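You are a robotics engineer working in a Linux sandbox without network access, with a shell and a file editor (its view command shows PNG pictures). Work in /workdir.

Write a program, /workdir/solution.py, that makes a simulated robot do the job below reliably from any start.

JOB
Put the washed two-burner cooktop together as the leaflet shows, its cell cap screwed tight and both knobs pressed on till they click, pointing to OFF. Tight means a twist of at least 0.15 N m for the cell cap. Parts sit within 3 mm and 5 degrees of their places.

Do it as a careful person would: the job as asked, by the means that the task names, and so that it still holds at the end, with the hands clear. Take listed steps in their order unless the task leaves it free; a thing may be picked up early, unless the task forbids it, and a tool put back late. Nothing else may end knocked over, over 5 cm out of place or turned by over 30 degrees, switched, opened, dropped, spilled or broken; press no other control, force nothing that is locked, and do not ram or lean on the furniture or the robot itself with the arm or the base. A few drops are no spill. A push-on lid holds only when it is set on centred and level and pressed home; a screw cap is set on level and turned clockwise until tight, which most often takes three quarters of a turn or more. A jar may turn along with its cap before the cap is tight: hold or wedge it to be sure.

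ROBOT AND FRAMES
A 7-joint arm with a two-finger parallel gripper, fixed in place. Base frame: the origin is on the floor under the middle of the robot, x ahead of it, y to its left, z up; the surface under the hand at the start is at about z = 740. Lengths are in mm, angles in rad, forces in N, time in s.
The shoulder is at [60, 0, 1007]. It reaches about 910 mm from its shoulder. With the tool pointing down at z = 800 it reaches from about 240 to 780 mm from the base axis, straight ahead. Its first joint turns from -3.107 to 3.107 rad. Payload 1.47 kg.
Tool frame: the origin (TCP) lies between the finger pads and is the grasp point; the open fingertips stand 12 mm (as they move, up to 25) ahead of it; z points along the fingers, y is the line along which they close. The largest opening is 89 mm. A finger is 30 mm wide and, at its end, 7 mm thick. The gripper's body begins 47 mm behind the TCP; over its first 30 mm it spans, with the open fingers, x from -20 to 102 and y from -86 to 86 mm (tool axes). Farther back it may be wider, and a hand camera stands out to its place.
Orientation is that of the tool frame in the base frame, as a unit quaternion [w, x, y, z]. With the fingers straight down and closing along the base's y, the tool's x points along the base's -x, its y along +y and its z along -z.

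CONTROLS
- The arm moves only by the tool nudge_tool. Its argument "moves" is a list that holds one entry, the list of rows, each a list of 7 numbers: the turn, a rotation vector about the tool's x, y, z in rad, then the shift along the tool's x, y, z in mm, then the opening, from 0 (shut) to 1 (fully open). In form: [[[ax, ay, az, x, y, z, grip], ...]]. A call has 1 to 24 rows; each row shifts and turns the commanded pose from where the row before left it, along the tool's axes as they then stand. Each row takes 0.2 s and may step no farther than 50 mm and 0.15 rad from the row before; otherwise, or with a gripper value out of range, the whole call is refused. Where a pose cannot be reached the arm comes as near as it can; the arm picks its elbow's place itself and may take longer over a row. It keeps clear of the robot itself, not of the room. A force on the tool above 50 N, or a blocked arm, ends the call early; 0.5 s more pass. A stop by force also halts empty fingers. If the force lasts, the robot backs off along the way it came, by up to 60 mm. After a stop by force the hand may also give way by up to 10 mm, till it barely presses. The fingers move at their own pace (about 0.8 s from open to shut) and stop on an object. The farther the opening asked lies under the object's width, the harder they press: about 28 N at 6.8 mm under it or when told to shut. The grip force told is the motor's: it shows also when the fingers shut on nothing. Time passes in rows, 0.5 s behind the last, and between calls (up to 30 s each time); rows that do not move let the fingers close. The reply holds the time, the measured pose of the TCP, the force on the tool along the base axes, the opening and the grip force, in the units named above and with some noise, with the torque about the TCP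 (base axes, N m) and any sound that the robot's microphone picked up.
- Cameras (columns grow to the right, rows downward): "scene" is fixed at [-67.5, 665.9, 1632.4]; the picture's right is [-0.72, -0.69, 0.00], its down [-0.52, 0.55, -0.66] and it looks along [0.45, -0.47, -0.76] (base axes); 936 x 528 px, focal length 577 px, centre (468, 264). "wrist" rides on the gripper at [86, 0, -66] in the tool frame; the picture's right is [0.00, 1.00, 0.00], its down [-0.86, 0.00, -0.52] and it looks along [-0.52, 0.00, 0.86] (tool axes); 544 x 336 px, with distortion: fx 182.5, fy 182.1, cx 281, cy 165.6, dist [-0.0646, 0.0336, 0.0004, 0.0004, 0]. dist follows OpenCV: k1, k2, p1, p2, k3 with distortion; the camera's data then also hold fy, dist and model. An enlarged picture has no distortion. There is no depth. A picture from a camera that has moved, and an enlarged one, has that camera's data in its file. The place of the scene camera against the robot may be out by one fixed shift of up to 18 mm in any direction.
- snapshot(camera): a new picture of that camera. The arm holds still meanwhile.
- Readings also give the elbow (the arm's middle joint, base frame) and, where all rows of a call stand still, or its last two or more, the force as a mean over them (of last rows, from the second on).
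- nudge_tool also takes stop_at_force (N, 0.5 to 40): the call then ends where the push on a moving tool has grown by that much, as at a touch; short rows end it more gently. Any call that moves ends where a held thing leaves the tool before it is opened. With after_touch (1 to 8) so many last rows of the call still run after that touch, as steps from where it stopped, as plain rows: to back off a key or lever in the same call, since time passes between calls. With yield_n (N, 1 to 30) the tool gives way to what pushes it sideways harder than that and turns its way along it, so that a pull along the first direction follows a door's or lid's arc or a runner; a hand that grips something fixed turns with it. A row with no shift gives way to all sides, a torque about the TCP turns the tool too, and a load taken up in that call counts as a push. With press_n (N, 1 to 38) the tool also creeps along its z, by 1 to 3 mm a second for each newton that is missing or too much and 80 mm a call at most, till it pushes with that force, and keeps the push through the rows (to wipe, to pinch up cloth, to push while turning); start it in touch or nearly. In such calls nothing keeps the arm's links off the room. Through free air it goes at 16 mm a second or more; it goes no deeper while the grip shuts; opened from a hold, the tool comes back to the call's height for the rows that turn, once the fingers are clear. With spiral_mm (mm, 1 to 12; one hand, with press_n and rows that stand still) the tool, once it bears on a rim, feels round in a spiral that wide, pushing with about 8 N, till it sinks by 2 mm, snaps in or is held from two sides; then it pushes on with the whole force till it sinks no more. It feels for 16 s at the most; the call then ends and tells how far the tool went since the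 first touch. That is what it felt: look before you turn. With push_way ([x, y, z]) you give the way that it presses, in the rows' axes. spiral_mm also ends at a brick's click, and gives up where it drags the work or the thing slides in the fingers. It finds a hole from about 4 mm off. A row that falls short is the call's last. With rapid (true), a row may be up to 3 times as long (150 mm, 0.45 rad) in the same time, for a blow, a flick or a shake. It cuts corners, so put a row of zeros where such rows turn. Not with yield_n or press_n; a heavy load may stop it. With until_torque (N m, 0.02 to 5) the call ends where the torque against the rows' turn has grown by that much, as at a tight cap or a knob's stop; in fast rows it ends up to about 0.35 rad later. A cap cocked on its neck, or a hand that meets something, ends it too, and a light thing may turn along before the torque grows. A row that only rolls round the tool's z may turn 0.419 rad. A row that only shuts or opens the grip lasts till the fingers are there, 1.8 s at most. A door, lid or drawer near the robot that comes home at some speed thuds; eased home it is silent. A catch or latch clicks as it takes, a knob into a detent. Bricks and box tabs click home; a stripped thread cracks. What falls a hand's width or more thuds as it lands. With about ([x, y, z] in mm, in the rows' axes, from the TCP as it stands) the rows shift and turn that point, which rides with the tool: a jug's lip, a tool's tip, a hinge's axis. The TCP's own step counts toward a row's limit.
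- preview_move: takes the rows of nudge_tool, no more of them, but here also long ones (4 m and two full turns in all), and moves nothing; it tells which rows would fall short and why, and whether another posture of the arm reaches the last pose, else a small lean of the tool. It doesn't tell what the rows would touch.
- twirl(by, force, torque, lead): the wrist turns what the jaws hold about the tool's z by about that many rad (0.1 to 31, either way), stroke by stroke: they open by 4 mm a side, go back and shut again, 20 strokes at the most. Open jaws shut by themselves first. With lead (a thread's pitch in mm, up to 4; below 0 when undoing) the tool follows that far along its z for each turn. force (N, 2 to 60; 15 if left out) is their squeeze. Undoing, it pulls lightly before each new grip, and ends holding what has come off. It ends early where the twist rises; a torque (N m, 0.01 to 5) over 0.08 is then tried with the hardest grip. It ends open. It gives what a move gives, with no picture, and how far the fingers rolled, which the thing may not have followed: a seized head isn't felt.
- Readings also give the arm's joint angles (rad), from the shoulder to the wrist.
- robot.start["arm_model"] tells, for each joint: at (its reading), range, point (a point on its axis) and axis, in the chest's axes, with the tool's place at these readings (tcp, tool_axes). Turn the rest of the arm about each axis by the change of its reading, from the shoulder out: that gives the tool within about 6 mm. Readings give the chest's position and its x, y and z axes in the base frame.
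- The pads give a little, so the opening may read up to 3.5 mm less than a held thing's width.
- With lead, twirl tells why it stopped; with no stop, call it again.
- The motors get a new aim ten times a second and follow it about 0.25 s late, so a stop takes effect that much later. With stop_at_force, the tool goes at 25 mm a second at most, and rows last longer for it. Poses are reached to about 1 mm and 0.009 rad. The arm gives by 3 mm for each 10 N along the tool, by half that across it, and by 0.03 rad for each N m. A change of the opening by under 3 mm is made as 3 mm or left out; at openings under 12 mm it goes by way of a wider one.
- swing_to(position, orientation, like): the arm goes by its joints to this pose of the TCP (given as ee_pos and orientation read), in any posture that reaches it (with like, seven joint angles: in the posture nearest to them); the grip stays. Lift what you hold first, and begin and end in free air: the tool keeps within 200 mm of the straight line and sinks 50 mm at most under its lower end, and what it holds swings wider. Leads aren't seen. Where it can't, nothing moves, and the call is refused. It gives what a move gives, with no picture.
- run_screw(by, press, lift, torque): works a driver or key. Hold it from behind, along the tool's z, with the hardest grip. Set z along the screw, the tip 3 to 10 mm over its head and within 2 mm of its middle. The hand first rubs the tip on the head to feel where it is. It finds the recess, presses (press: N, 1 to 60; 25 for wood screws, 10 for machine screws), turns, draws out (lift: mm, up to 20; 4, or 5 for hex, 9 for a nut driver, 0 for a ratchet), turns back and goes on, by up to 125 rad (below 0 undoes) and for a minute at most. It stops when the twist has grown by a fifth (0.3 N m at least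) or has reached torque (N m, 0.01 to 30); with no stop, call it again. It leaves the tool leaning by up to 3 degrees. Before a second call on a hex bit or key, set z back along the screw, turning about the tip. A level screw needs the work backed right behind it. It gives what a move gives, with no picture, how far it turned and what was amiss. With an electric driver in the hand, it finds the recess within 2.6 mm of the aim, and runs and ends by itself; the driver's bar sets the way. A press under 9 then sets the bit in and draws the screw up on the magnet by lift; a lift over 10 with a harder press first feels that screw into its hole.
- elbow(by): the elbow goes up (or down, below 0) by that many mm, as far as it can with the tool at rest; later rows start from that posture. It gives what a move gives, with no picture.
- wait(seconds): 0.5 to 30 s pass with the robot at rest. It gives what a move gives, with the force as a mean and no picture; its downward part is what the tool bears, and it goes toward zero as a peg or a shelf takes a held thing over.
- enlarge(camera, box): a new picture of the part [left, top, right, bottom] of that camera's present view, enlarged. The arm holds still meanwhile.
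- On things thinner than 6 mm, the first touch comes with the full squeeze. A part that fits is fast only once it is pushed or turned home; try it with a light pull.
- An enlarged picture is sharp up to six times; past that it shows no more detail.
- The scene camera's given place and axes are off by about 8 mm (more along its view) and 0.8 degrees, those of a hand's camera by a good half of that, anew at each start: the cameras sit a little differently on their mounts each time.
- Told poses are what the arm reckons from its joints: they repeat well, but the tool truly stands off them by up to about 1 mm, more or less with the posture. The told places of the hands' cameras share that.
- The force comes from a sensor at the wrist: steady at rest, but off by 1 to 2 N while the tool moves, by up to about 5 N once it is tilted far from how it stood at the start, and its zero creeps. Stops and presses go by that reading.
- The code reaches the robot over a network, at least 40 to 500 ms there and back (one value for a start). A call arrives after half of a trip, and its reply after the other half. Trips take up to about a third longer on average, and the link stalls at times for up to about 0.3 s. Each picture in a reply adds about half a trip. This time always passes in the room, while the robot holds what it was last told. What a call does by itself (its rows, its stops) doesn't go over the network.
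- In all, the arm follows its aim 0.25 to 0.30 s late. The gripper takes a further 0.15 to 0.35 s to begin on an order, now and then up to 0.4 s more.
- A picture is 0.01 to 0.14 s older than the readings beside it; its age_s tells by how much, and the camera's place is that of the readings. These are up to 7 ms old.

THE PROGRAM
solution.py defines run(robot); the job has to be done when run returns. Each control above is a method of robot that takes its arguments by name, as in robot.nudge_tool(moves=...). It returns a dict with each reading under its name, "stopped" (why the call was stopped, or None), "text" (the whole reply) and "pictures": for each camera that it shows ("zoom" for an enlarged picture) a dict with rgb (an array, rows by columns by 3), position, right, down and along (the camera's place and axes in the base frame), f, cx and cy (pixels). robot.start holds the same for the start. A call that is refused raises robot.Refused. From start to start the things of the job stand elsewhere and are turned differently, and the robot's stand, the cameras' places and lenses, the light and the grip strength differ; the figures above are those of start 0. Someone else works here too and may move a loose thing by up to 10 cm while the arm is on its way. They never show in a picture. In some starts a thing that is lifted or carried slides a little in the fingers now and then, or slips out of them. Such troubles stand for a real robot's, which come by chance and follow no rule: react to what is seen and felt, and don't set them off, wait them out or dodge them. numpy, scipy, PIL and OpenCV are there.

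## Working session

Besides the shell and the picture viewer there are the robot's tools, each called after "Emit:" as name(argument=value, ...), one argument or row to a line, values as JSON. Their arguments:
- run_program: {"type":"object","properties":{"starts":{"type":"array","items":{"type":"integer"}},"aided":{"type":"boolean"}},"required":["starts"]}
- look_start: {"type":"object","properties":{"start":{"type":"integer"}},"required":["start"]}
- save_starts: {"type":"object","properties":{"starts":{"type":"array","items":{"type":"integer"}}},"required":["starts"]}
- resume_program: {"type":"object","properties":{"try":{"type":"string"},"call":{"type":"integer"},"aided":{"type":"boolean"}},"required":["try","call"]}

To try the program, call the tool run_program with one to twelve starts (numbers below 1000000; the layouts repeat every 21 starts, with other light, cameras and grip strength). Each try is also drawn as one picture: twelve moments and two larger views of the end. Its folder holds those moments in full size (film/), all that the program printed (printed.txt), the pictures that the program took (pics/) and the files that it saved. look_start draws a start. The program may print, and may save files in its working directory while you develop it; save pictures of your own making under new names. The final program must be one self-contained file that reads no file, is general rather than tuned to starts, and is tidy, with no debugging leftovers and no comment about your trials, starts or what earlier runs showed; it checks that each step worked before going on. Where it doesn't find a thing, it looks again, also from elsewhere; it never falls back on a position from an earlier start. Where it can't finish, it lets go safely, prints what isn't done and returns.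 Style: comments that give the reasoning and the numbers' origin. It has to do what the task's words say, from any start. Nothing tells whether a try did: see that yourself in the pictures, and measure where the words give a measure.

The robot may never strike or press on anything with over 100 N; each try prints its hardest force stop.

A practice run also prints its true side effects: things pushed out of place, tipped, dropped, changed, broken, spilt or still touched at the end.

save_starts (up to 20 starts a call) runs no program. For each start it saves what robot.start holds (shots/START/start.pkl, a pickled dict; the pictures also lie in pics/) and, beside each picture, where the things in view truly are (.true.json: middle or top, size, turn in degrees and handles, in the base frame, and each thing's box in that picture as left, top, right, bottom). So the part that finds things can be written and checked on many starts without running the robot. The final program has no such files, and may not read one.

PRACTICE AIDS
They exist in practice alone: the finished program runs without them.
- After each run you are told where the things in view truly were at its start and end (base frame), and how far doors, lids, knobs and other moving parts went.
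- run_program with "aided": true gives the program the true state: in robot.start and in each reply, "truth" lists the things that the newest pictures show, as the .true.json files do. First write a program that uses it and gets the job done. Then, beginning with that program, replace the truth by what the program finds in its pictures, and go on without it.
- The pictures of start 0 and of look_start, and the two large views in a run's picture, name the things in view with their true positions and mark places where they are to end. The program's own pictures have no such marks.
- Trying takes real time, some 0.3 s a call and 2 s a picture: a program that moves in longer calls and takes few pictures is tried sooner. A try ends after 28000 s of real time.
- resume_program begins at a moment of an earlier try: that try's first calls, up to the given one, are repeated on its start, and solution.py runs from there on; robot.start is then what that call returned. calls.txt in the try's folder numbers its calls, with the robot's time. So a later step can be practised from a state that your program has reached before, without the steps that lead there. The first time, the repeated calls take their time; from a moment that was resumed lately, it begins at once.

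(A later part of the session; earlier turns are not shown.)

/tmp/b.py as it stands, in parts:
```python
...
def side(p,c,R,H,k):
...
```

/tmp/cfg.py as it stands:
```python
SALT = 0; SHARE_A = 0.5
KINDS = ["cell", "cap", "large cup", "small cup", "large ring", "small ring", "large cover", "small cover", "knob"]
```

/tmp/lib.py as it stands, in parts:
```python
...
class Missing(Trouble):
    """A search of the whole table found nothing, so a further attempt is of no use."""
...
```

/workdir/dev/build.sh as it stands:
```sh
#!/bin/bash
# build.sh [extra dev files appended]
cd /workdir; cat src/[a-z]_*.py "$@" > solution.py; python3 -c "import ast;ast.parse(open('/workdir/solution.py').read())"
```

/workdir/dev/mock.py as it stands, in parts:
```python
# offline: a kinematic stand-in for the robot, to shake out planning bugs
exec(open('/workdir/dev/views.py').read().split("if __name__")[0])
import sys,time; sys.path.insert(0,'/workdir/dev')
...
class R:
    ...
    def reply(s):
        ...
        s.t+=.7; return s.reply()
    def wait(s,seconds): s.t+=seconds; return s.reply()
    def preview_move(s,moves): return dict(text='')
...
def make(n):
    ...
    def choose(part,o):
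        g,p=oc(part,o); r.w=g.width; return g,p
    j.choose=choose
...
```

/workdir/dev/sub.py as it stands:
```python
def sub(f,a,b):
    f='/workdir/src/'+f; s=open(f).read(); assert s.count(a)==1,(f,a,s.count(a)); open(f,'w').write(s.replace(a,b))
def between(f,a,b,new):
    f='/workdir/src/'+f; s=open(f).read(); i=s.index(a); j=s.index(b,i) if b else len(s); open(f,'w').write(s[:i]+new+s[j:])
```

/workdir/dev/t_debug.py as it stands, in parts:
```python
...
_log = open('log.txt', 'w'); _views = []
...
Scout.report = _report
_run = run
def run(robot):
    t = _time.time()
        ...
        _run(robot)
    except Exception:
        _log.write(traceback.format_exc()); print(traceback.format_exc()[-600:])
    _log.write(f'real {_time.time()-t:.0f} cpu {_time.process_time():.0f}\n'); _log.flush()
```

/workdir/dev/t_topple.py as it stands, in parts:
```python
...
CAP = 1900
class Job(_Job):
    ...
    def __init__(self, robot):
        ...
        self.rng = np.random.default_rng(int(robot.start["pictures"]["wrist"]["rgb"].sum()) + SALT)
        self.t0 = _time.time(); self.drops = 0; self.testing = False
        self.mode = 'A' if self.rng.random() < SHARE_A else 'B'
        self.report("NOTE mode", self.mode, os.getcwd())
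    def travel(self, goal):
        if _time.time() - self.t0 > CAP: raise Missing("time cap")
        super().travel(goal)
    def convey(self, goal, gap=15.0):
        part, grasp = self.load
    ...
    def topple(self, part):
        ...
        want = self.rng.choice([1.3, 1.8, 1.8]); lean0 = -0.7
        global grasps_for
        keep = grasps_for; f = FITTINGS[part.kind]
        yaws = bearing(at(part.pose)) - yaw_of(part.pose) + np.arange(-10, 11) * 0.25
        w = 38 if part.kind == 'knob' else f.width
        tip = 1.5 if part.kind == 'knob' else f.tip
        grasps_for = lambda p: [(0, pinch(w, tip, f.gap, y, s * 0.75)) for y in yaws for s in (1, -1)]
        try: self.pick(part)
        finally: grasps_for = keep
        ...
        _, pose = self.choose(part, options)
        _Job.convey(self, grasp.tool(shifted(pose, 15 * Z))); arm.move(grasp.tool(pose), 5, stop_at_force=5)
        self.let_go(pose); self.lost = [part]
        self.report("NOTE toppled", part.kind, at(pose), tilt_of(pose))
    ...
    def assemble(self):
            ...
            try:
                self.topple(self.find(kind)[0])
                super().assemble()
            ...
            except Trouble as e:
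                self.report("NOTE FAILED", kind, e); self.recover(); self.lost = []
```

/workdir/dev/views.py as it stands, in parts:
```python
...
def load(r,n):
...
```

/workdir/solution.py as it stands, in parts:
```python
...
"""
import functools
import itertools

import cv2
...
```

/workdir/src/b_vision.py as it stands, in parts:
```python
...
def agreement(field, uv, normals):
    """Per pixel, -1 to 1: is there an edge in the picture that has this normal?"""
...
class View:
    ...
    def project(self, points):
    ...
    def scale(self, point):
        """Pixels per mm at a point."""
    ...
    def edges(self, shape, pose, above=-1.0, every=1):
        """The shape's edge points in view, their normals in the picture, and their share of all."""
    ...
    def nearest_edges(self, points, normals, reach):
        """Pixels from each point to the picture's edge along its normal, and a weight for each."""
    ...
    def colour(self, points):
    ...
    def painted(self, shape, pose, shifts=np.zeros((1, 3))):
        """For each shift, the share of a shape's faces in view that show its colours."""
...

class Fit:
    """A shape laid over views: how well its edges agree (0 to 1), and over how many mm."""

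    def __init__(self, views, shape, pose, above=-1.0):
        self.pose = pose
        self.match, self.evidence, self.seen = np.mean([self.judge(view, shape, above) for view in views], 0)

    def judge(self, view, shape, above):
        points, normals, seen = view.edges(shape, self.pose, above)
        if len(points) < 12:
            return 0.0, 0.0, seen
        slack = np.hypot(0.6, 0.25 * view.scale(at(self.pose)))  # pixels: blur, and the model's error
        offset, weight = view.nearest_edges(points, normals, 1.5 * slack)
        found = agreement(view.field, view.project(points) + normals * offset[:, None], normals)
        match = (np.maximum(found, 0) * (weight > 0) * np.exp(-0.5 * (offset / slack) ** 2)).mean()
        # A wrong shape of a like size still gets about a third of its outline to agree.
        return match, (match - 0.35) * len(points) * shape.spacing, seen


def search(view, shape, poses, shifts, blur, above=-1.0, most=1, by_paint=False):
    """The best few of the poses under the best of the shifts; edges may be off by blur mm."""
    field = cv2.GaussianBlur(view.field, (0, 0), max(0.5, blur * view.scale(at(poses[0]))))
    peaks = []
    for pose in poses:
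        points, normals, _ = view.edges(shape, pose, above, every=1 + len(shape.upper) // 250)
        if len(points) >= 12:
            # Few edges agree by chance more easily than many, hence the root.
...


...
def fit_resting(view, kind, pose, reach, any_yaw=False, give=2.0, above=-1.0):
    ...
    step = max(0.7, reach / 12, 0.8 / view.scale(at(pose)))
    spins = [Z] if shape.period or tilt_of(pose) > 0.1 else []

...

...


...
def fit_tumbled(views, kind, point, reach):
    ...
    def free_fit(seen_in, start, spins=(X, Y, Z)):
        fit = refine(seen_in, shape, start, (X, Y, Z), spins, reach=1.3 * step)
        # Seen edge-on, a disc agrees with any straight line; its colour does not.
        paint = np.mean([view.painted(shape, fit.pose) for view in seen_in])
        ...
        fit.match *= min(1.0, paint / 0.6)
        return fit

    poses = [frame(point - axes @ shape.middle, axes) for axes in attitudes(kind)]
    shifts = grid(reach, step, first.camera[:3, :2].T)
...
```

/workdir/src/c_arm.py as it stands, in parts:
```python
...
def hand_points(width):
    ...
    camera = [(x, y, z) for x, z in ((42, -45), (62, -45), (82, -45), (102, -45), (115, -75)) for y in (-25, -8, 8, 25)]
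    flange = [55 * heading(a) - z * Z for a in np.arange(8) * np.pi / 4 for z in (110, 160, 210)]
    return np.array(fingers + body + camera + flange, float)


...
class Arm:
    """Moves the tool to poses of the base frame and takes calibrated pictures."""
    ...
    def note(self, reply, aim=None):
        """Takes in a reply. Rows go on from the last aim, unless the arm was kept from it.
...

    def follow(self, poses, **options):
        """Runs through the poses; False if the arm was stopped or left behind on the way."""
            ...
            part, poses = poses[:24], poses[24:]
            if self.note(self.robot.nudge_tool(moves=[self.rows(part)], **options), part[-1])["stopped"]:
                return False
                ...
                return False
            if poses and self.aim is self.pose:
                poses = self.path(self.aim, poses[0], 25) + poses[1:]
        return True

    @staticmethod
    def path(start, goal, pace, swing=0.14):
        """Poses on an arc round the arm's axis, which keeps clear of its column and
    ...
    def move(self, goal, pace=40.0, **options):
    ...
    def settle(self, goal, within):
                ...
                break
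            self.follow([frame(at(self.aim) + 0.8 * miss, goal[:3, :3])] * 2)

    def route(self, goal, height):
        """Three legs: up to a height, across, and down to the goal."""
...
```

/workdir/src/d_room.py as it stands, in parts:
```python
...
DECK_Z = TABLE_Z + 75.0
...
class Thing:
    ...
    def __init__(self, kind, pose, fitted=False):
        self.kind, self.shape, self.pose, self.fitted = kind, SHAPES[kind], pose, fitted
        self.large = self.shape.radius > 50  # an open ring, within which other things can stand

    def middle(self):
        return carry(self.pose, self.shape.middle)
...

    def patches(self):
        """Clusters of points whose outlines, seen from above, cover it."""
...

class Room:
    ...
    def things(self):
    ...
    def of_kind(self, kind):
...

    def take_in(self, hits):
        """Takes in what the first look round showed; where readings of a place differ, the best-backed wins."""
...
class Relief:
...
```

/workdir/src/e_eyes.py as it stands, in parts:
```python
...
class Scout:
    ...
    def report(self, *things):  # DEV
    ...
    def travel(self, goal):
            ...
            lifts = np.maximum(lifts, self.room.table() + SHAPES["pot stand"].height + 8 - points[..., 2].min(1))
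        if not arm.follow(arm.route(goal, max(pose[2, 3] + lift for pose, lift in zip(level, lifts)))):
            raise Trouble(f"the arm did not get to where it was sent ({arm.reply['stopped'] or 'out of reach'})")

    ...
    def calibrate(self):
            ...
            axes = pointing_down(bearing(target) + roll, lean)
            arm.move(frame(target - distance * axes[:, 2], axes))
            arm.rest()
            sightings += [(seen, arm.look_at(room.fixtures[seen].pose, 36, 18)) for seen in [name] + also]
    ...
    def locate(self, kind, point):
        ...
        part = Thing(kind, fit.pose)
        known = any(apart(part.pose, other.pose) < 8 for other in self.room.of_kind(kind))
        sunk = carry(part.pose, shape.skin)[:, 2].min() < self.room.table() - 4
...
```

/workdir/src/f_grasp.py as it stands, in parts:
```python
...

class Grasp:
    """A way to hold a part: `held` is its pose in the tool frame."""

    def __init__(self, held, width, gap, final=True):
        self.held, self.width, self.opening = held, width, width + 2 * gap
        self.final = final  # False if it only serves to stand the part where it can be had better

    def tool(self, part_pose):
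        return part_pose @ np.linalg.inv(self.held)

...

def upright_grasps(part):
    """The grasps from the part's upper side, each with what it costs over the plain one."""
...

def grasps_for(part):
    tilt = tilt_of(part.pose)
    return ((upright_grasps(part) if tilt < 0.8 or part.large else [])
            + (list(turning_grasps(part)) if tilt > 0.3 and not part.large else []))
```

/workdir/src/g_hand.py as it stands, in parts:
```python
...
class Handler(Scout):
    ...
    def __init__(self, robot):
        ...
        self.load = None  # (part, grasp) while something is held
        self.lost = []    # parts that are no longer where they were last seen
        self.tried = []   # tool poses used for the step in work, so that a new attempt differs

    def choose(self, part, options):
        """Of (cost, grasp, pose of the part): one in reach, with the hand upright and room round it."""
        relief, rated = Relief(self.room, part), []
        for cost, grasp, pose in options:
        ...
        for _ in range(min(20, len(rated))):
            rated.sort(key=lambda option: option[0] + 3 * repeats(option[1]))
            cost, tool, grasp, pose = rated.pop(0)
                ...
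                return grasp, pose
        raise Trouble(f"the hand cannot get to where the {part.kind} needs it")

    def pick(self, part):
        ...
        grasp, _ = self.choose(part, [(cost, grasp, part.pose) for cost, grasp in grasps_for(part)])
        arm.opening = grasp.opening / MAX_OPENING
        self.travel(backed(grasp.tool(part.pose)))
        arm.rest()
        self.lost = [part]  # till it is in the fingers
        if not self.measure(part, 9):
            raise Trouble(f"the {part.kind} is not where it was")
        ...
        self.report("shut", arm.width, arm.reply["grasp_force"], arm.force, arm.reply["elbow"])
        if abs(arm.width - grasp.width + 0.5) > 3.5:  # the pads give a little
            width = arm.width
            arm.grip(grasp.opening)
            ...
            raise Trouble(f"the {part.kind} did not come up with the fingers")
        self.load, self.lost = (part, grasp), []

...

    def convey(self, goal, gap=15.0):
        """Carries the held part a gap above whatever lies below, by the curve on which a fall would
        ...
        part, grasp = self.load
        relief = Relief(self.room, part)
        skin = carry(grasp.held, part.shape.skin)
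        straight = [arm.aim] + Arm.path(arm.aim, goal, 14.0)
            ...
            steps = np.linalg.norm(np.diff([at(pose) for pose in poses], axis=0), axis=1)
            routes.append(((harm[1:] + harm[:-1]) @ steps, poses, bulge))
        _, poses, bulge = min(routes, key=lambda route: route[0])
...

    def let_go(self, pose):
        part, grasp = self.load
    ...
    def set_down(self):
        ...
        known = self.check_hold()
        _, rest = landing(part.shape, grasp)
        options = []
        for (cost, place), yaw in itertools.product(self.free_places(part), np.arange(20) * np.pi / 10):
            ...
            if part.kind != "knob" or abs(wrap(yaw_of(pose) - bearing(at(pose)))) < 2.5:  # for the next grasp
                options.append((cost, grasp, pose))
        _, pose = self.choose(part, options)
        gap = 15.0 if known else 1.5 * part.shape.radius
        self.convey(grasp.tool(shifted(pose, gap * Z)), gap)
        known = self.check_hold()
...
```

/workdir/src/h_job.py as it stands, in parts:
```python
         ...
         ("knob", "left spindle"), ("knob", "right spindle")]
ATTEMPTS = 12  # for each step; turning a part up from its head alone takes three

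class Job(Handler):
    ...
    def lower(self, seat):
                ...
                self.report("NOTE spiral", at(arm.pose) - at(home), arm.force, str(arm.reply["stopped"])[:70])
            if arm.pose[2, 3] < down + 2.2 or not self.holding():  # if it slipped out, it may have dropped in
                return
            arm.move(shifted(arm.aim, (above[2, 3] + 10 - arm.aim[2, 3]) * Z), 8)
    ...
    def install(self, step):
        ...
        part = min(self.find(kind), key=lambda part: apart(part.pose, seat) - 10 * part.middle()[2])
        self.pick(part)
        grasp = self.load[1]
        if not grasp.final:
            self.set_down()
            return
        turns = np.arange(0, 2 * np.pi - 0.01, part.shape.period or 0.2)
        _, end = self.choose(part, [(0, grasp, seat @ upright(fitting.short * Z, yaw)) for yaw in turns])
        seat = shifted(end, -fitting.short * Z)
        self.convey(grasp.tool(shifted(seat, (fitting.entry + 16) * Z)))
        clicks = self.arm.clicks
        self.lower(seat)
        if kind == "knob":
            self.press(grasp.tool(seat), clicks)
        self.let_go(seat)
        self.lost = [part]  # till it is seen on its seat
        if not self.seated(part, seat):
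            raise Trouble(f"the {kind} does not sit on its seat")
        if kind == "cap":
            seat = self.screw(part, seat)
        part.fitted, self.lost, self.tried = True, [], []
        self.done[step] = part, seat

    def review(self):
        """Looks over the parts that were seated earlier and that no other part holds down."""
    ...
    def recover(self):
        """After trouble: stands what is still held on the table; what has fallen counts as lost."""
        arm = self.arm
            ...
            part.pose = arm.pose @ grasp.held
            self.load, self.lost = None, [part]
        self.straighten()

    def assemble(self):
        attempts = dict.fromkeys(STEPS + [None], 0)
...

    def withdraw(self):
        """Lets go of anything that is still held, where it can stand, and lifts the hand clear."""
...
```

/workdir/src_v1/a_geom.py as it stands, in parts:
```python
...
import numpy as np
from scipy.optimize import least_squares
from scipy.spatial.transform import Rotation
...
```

```bash
cd /workdir; cp -r src /tmp/src_018; cat > /tmp/e1.py <<'E'
import sys; sys.path.insert(0,'/workdir/dev')
from sub import *
# ---- geometry / vision
sub('a_geom.py',"import functools\nimport itertools\n","import collections\nimport functools\nimport itertools\n")
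sub('a_geom.py',"from scipy.optimize import","from scipy.linalg import eigvalsh\nfrom scipy.optimize import")
between('b_vision.py','class Fit:','def search(','''class Fit:
    """A shape laid over views: how well its edges agree (0 to 1), on the whole and in the
    direction where they agree least, over how many mm, and what share of them is in view."""

    def __init__(self, views, shape, pose, above=-1.0):
        self.pose = pose
        self.match, self.weakest, self.length, self.seen = np.mean([self.judge(v, shape, above) for v in views], 0)

    def judge(self, view, shape, above):
        points, normals, seen = view.edges(shape, self.pose, above)
        if len(points) < 12:
            return 0.0, 0.0, 0.0, seen
        slack = np.hypot(0.6, 0.25 * view.scale(at(self.pose)))  # pixels: blur, and the model's error
        offset, weight = view.nearest_edges(points, normals, 1.5 * slack)
        found = agreement(view.field, view.project(points) + normals * offset[:, None], normals)
        found = np.maximum(found, 0) * (weight > 0) * np.exp(-0.5 * (offset / slack) ** 2)
        weakest = eigvalsh(normals.T * found @ normals, normals.T @ normals + np.eye(2))[0]
        return found.mean(), weakest, len(points) * shape.spacing, seen

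    @property
    def evidence(self):
        """A wrong shape of a like size still gets about a third of its outline to agree."""
        return max(self.match - 0.35, 0.02 * self.match) * self.length


''')
sub('b_vision.py',"spins = [Z] if shape.period or tilt_of(pose) > 0.1 else []","spins = [Z] if shape.period or abs(pose[2, 2]) < 0.95 else []")
between('b_vision.py','        # Seen edge-on, a disc','        return fit\n\n    poses','''        # Seen edge-on, a disc agrees with any straight line, but neither across it nor in its colour.
        paint = np.mean([view.painted(shape, fit.pose) for view in seen_in])
        fit.match = min(fit.match, fit.weakest + 0.12) * min(1.0, paint / 0.6)
        fit.length *= paint ** 2
''')
# ---- arm
sub('c_arm.py','''    flange = [55 * heading(a) - z * Z for a in np.arange(8) * np.pi / 4 for z in (110, 160, 210)]
    return np.array(fingers + body + camera + flange, float)''','''    plug = [(-62, y, z) for y in (-18, 0, 18) for z in (-85, -105, -127)]  # a box on its back, seen in pictures
    flange = [55 * heading(a) - z * Z for a in np.arange(8) * np.pi / 4 for z in (110, 160, 210)]
    return np.array(fingers + body + camera + plug + flange, float)''')
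sub('c_arm.py','''            if poses and self.aim is self.pose:
                poses = self.path(self.aim, poses[0], 25) + poses[1:]
        return True
''','''            if in_free_air and self.note(self.robot.elbow(by=300), self.aim)["stopped"]:
                return False
            if poses and self.aim is self.pose:
                poses = self.path(self.aim, poses[0], 25) + poses[1:]
        return True
''')
between('c_arm.py','    def follow(self','            if self.note(self.robot.nudge','''    def follow(self, poses, in_free_air=False, **options):
        """Runs through the poses; False if the arm was stopped or left behind on the way.

        On long ways the arm lets its elbow sag sideways, fastest while the hand leans,
        till the forearm could touch the cooktop. So in free air it is raised again and again.
        """
        while poses:
            count = 8 if in_free_air and max(map(lean_of, poses[:24])) > 0.6 else 24
            part, poses = poses[:count], poses[count:]
''')
sub('c_arm.py','''            self.follow([frame(at(self.aim) + 0.8 * miss, goal[:3, :3])] * 2)''','''            way = self.path(self.aim, frame(at(self.aim) + 0.8 * miss, goal[:3, :3]), 5)
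            self.follow(way + way[-1:])''')
# ---- room
sub('d_room.py','''        self.large = self.shape.radius > 50  # an open ring, within which other things can stand
''','''        self.large = self.shape.radius > 50  # an open ring, within which other things can stand
        self.doubtful = False                # it may have fallen or been moved since
''')
sub('d_room.py','''    def patches(self):''','''    def coincides(self, other):
        """Are the two readings of one thing? Parts that stack or nest keep their middles 7 mm apart."""
        limit = 8 if self.kind == other.kind else 6 * (self.large == other.large)
        return np.linalg.norm(self.middle() - other.middle()) < limit

    def patches(self):''')
sub('d_room.py','''    def take_in(self, hits):''','''    def loose_round(self, pose, reach):
        """The loose parts that come within reach mm of a pose, nearest first."""
        gaps = [(apart(part.pose, pose) - part.shape.radius, part) for part in self.parts if not part.fitted]
        return [part for gap, part in sorted(gaps, key=lambda pair: pair[0]) if gap < reach]

    def take_in(self, hits):''')
# ---- eyes
sub('e_eyes.py','''        if not arm.follow(arm.route(goal, max(pose[2, 3] + lift for pose, lift in zip(level, lifts)))):
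''','''        height = max(pose[2, 3] + lift for pose, lift in zip(level, lifts))
        if not arm.follow(arm.route(goal, height), in_free_air=True):
''')
sub('e_eyes.py','''            arm.move(frame(target - distance * axes[:, 2], axes))
''','''            arm.move(frame(target - distance * axes[:, 2], axes), in_free_air=True)
''')
sub('e_eyes.py','''any(apart(part.pose, other.pose) < 8 for other in self.room.of_kind(kind))''','''any(part.coincides(other) for other in self.room.things())''')
# ---- grasps
between('f_grasp.py','class Grasp:','    def tool(self','''class Grasp:
    """A way to hold a part: `held` is its pose in the tool frame."""

    def __init__(self, held, width, gap, final=True):
        self.held, self.width, self.opening = held, width, width + 2 * gap
        self.final = final  # False if it only serves to stand the part where it can be had better
        self.lying = None   # its pose over a level at the origin, if it is to be laid down as it lay

''')
between('f_grasp.py','def upright_grasps','def upright_grasps','''def shifting_grasps(part):
    """Grasps across a tipped part from any side. They only get it out of a tight corner."""
    skin = carry(part.pose, part.shape.skin)
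    foot = np.array([*part.middle()[:2], skin[:, 2].min()])
    for yaw in np.arange(24) * np.pi / 12:
        along, across = ((skin - foot) @ pointing_down(yaw))[:, :2].T
        width, middle = np.ptp(across), (across.max() + across.min()) / 2
        first, second = along[across < across.min() + 1].mean(), along[across > across.max() - 1].mean()
        base = frame(foot + pointing_down(yaw) @ [(first + second) / 2, middle, 0])
        if width < 68:
            for lean, offset in itertools.product((0, 0.3, 0.6, 0.9), (-8, 0, 8)):
                grasp = pinch(width, 2, 9, yaw, lean, offset, final=False)
                grasp.held, grasp.lying = grasp.held @ np.linalg.inv(base) @ part.pose, shifted(part.pose, -foot)
                yield 0.5 * abs(first - second) + 0.4 * abs(offset), grasp  # pads that bear askew would turn it


''')
between('f_grasp.py','def grasps_for(',None,'''def grasps_for(part):
    tilt = tilt_of(part.pose)
    grasps = upright_grasps(part) if tilt < 0.8 or part.large else []
    if tilt > 0.3 and not part.large:
        grasps += turning_grasps(part)
        detour = min((cost for cost, _ in grasps), default=0) + 25  # worth it only where the others would touch
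        grasps += [(detour + cost, grasp) for cost, grasp in shifting_grasps(part)]
    return grasps
''')
# ---- handling
sub('g_hand.py','''        self.lost = []    # parts that are no longer where they were last seen
''','')
sub('g_hand.py','''        """Of (cost, grasp, pose of the part): one in reach, with the hand upright and room round it."""''','''        """Of (cost, grasp, pose of the part): one in reach, with the hand upright and room round it.
        Gives its grasp and pose, or None twice."""''')
sub('g_hand.py','''option[0] + 3 * repeats''','''option[0] + 6 * repeats''')
between('g_hand.py','        raise Trouble(f"the hand cannot get to where','        arm.opening = grasp.opening','''        return None, None

    def choose_grasp(self, wanted):
        """A part and how to hold it: the wanted one or, where that is hemmed in, a neighbour that is to make way."""
        neighbours = self.room.loose_round(wanted.pose, wanted.shape.radius + 90)
        for part in [wanted] + [part for part in neighbours if part is not wanted]:
            grasp, _ = self.choose(part, [(cost, grasp, part.pose) for cost, grasp in grasps_for(part)])
            if grasp:
                grasp.final &= part is wanted
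                return part, grasp
        raise Trouble(f"the hand cannot get to the {wanted.kind}")

    def choose_place(self, options):
        part, grasp = self.load
        _, pose = self.choose(part, [(cost, grasp, pose) for cost, pose in options])
        if pose is None:
            raise Trouble(f"the hand cannot get to where the {part.kind} has to go")
        return pose

    def pick(self, wanted):
        arm = self.arm
        if abs(arm.reply["joint angles"][2]) > 1.0:  # the upper arm has wound itself up
            self.straighten()
        part, grasp = self.choose_grasp(wanted)
''')
sub('g_hand.py','''        self.lost = [part]  # till it is in the fingers''','''        part.doubtful = True  # till it is in the fingers''')
sub('g_hand.py','''            self.lost = []
            raise Trouble(f"the {part.kind} has been turned")''','''            part.doubtful = False
            raise Trouble(f"the {part.kind} has been turned")''')
sub('g_hand.py','''        if abs(arm.width - grasp.width + 0.5) > 3.5:  # the pads give a little
''','''        slack = 3.5 if grasp.lying is None else grasp.width - 10  # the pads give a little; a tipped part may turn
        if abs(arm.width - grasp.width + 0.5) > slack:
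''')
sub('g_hand.py','''        self.load, self.lost = (part, grasp), []''','''        self.load, part.doubtful = (part, grasp), False''')
between('g_hand.py','    def convey(self','        relief = Relief(self.room, part)\n        skin','''    def course(self, goal, gap):
        """Tool poses that carry the held part a gap above whatever lies below,
        by the curve on which a fall would do least harm."""
        arm = self.arm
        part, grasp = self.load
''')
between('g_hand.py','            routes.append(((harm','    def let_go(','''            routes.append(((harm[1:] + harm[:-1]) @ steps, poses))
        _, poses = min(routes, key=lambda route: route[0])
        return [pose for a, b in zip(poses, poses[1:]) for pose in Arm.path(a, b, 25)]

    def convey(self, pose, gap=15.0):
        """Carries the held part to a pose. It feels its way, since the part may have slid and
        hang lower, or something may have been moved into the way; after a touch it goes high."""
        arm = self.arm
        part, grasp = self.load
        for height in (gap, gap + SHAPES["pot stand"].height):
            self.report("convey", height)
            if arm.follow(self.course(grasp.tool(pose), height), in_free_air=True, stop_at_force=9):
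                return
            why = arm.reply["stopped"] or "out of reach"
            self.report("NOTE stop", why[:70], at(arm.pose), arm.force)
            if not self.holding():
                raise Trouble(f"the {part.kind} has slipped out of the fingers")
            for other in [other for other in self.room.loose_round(arm.pose, 200) if other is not part][:1]:
                other.doubtful = True
            arm.move(shifted(arm.aim, 15 * Z), 5, stop_at_force=9)
            self.check_hold()
        raise Trouble(f"the {part.kind} was held up on its way ({why})")

''')
sub('g_hand.py','''        _, rest = landing(part.shape, grasp)
''','''        rest = landing(part.shape, grasp)[1] if grasp.lying is None else grasp.lying
''')
sub('g_hand.py','''                options.append((cost, grasp, pose))
        _, pose = self.choose(part, options)
''','''                options.append((cost, pose))
        pose = self.choose_place(options)
''')
sub('g_hand.py','''self.convey(grasp.tool(shifted(pose, gap * Z)), gap)''','''self.convey(shifted(pose, gap * Z), gap)''')
sub('g_hand.py','''            self.lost = [part]
        else:''','''            part.doubtful = True
        else:''')
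# ---- job
between('h_job.py','        self.pick(part)\n','        if kind == "cap":\n            seat = self.screw','''        self.pick(part)
        grasp = self.load[1]
        if not grasp.final:
            self.set_down()
            return
        turns = np.arange(0, 2 * np.pi - 0.01, part.shape.period or 0.2)
        end = self.choose_place([(0, seat @ upright(fitting.short * Z, yaw)) for yaw in turns])
        seat = shifted(end, -fitting.short * Z)
        try:
            self.convey(shifted(seat, (fitting.entry + 16) * Z))
            clicks = self.arm.clicks
            self.lower(seat)
            if kind == "knob":
                self.press(grasp.tool(seat), clicks)
        except Trouble:
            # A part that has slipped out over its seat may have dropped in; a knob has to click.
            if kind == "knob" or self.holding() or apart(self.arm.pose @ grasp.held, seat) > 25:
                raise
        self.let_go(seat)
        part.doubtful = True  # till it is seen on its seat
        if not self.seated(part, seat):
            raise Trouble(f"the {kind} does not sit on its seat")
''')
sub('h_job.py','''        part.fitted, self.lost, self.tried = True, [], []''','''        part.fitted, part.doubtful, self.tried = True, False, []''')
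sub('h_job.py','''            if arm.pose[2, 3] < down + 2.2 or not self.holding():  # if it slipped out, it may have dropped in
''','''            if arm.pose[2, 3] < down + 2.2:
''')
sub('h_job.py','''            self.load, self.lost = None, [part]''','''            self.load, part.doubtful = None, True''')
sub('h_job.py','''what has fallen counts as lost.''','''what has fallen has to be looked for.''')
between('h_job.py','    def assemble(self):','    def withdraw(','''    def next_step(self):
        return next((step for step in STEPS if step not in self.done), None)

    def assemble(self):
        attempts = collections.Counter()
        trouble, upset, unchecked = "the parts do not stay in place", False, False
        while attempts[self.next_step()] < ATTEMPTS:
            attempts[self.next_step()] += 1
            try:
                if upset:
                    self.recover()
                    upset = False
                for part in self.room.parts[:]:
                    if part.doubtful and part in self.room.parts:
                        self.take_stock(part)
                if unchecked or not self.next_step():
                    self.review()
                    unchecked = False
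                if not self.next_step():
                    return
                self.install(self.next_step())
            except Missing:
                raise
            except (Trouble, self.robot.Refused) as error:
                self.report("TROUBLE", error, at(self.arm.pose), self.arm.width)
                trouble, upset = str(error), True
                # What went wrong near the cooktop may have unseated something there.
                unchecked |= apart(self.arm.pose, self.room.cooktop) < 400 and self.arm.pose[2, 3] > DECK_Z
        raise Trouble(trouble)

''')
sub('h_job.py','ATTEMPTS = 12','ATTEMPTS = 15')
E
python3 /tmp/e1.py; grep -n "self.lost" src/*; sed -i 's/text=.., *stopped=None,time_s=s.t,elbow=0,grasp_force=0)/text="",stopped=None,time_s=s.t,elbow=0,grasp_force=0,**{"joint angles":[0]*7})/; s/^    def wait(s,seconds)/    def elbow(s,by): s.t+=1; return s.reply()\n&/; s/g,p=oc(part,o); r.w=g.width; return g,p/g,p=oc(part,o); r.w=g.width if g else r.w; return g,p/' dev/mock.py; python3 dev/mock.py 0 8
```

```text
14 convey 15.0 | 76 convey 15.0 | 140 chosen drip ring [  0.28 545.16 843.93  -0.03  -0.36  -0.08] True 8.6 1 | 140 convey 15.0 | 183 chosen drip ring [ -0.28 545.18 843.93  -0.    -0.36  -0.01] True 8.6 1 | 183 convey 15.0 | 221 convey 15.0 | 261 convey 15.0 | 303 convey 15.0 | 340 convey 15.0 | 375 chosen large cover [  0.28 541.2  880.7    0.     0.     0.1 ] True 47.0 1 | 375 convey 15.0 | 423 chosen small cover [ -0.28 542.81 883.52  -0.    -0.06  -0.01] True 47.6 1 | 423 convey 15.0 | 471 convey 15.0 | 514 convey 15.0 | 558 convey 15.0 | 601 chosen knob [  0.92 751.8  777.75   0.02  -0.18   0.11] False 21.8 1 | 614 chosen knob [  0.94 516.51 777.75   0.    -0.18   0.01] False 9.1 1 | 614 convey 15.0 | 629 set down [363.5 412.5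 740. ] 0.0 0.0 [-0.  0. -3.] [  0.94 516.51 774.75   0.    -0.18   0.01] | 642 convey 15.0 | 
 0 14 sim 675.2587996383454 cpu 11.422956466674805
16 convey 15.0 | 81 convey 15.0 | 145 chosen drip ring [  0.31 494.23 844.46  -0.02  -0.48  -0.04] True 9.8 1 | 145 convey 15.0 | 193 convey 15.0 | 235 convey 15.0 | 274 convey 15.0 | 317 convey 15.0 | 358 convey 15.0 | 398 chosen large cover [  0.31 493.36 880.7   -0.     0.     0.09] True 47.0 1 | 398 convey 15.0 | 450 chosen small cover [ -0.31 493.36 882.66   0.    -0.     0.03] True 47.0 1 | 450 convey 15.0 | 499 convey 15.0 | 546 convey 15.0 | 576 chosen knob [  0.94 787.67 779.15  -0.16  -0.32  -0.45] False 23.8 1 | 594 chosen knob [  0.9  507.73 779.15   0.02  -0.36   0.04] False 11.7 1 | 594 convey 15.0 | 613 set down [374. 395. 740.] 0.0 0.0 [-0. -0. -3.] [  0.9  507.73 776.15   0.02  -0.36   0.04] | 626 convey 15.0 | 658 chosen knob [ -1.06 715.07 775.76   0.03  -0.05   0.48] False 20.8 1 | 674 convey 15.0 | 688 set down [ 278.5 -455.   740. ] 0.0 0.0 [-0.  0. -3.] [ -1.12 506.26 772.76  -0.01  -0.06  -0.13] | 703 convey 15.0 | 
 8 14 sim 735.7837125447683 cpu 17.721746683120728
```

```bash
cd /workdir; python3 - <<'E'
f='dev/t_topple.py'; s=open(f).read()
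s=s.replace("_Job.convey(self, grasp.tool(shifted(pose, 15 * Z)))","_Job.convey(self, shifted(pose, 15 * Z))")
s=s.replace("self.let_go(pose); self.lost = [part]","self.let_go(pose); part.doubtful = True; self.hem = self.rng.choice(['', 'shift', 'shift', 'none'])")
s=s.replace("; self.recover(); self.lost = []","; self.recover()")
s=s.replace("""        self.pick(part)
        if self.load[1].final:""","""        global grasps_for
        keep = grasps_for; hem, self.hem = self.hem, ''
        if hem: self.report("NOTE hemmed", hem)
        if hem: grasps_for = lambda p: keep(p) if p is not part else [(c, g) for c, g in keep(p) if g.lying is not None and hem == 'shift']
        try: self.pick(part)
        finally: grasps_for = keep
        if self.load[1].final:""")
s=s.replace("self.drops = 0;","self.drops = 0; self.hem = '';")
s=s.replace("""    def travel(self, goal):
        if _time.time() - self.t0 > CAP: raise Missing("time cap")
        super().travel(goal)
""","""    def travel(self, goal):
        if _time.time() - self.t0 > CAP: self.report("NOTE time cap"); raise KeyboardInterrupt
        super().travel(goal)
""")
s=s.replace("""                self.topple(self.find(kind)[0])""","""                for p in self.room.parts[:]:
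                    if p.doubtful and p in self.room.parts: self.take_stock(p)
                self.topple(self.find(kind)[0])""")
open(f,'w').write(s)
f='dev/t_debug.py'; s=open(f).read()
s=s.replace("    except Exception:\n","    except KeyboardInterrupt:\n        print('time cap')\n    except Exception:\n")
s=s.replace("_run = run\n","""_note = Arm.note; _stat = dict(low=2000, j3=0)
def _noted(self, reply, aim=None):
    t = reply['text']; j = reply['joint angles']
    _stat['low'] = min(_stat['low'], reply['elbow'][2]); _stat['j3'] = max(_stat['j3'], abs(j[2]))
    for l in t.split('\\n'):
        if 'leant' in l or 'blocked' in l or 'above 50' in l or 'thud' in l or 'crack' in l:
            _log.write(f"{reply['time_s']:.0f}s NOTE reply {l[:90]} {reply['ee_pos']}\\n")
    return _note(self, reply, aim)
Arm.note = _noted
_run = run
""")
s=s.replace("cpu {_time.process_time():.0f}","cpu {_time.process_time():.0f} {_stat}")
open(f,'w').write(s)
E
echo 'SALT = 1; SHARE_A = 0.5
KINDS = ["cell", "cap", "large cup", "small cup", "large ring", "small ring", "large cover", "small cover", "knob", "cell"]' > /tmp/cfg.py; dev/build.sh dev/t_debug.py dev/t_topple.py /tmp/cfg.py; python3 dev/loctest.py 018_start3:53,60 018_start5:101,130,35 018_start17:55,16 017_start4:65 018_start2:95 017_start19:85,60
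```

```text
018_start3 53 small cup was 390.29  45.4  864.73 1.52 0.56 now [396.02   3.84 865.01] 1.05 yaw 0.04 m 0.17 e 2 low 847.6 9s
018_start3 60 small cup was 389.71 161.62 801.92 1.62 0.50 now [391.14 180.38 838.75] 1.35 yaw 0.12 m 0.19 e 2 low 818.2 9s
018_start5 35 small cup was  325.07 -293.47  757.23 0.96 0.69 now [ 325.07 -293.47  757.23] 0.96 yaw 0.10 m 0.69 e 143 low 739.1 10s
018_start5 101 small cover was 611.07 -99.57 825.86 0.00 0.44 now [611.06 -99.58 825.82] 0.00 yaw -0.03 m 0.43 e 18 low 818.3 8s
018_start5 130 small cover was  529.96 -249.18  860.72 0.00 0.91 now [ 529.96 -249.18  860.73] 0.00 yaw -0.00 m 0.91 e 116 low 853.2 5s
018_start17 16 small ring was  233.88 -244.38  763.4  1.57 0.71 now [ 233.88 -244.38  763.4 ] 1.57 yaw 0.05 m 0.71 e 175 low 739.5 8s
018_start17 55 small cover was  233.33 -316.55  748.79 3.12 0.59 now [ 233.33 -316.55  748.82] 3.12 yaw 1.25 m 0.59 e 66 low 741.3 6s
017_start4 65 pot stand was 430.2  356.72 772.35 0.00 0.46 now [430.28 356.7  772.33] 0.00 yaw -0.62 m 0.57 e 359 low 739.3 21s
018_start2 95 pot stand was 484.51 360.47 808.23 0.46 0.54 now [484.52 360.46 808.23] 0.46 yaw 1.31 m 0.54 e 299 low 740.4 19s
017_start19 60 knob was 386.37 591.54 735.86 2.97 0.56 now [385.37 591.81 752.67] 0.00 yaw 0.27 m 0.61 e 113 low 740.5 22s
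017_start19 85 knob was  287.65 -488.11  732.96 2.78 0.50 now [ 291.43 -487.77  752.19] 0.00 yaw -0.97 m 0.73 e 157 low 740.0 22s
```

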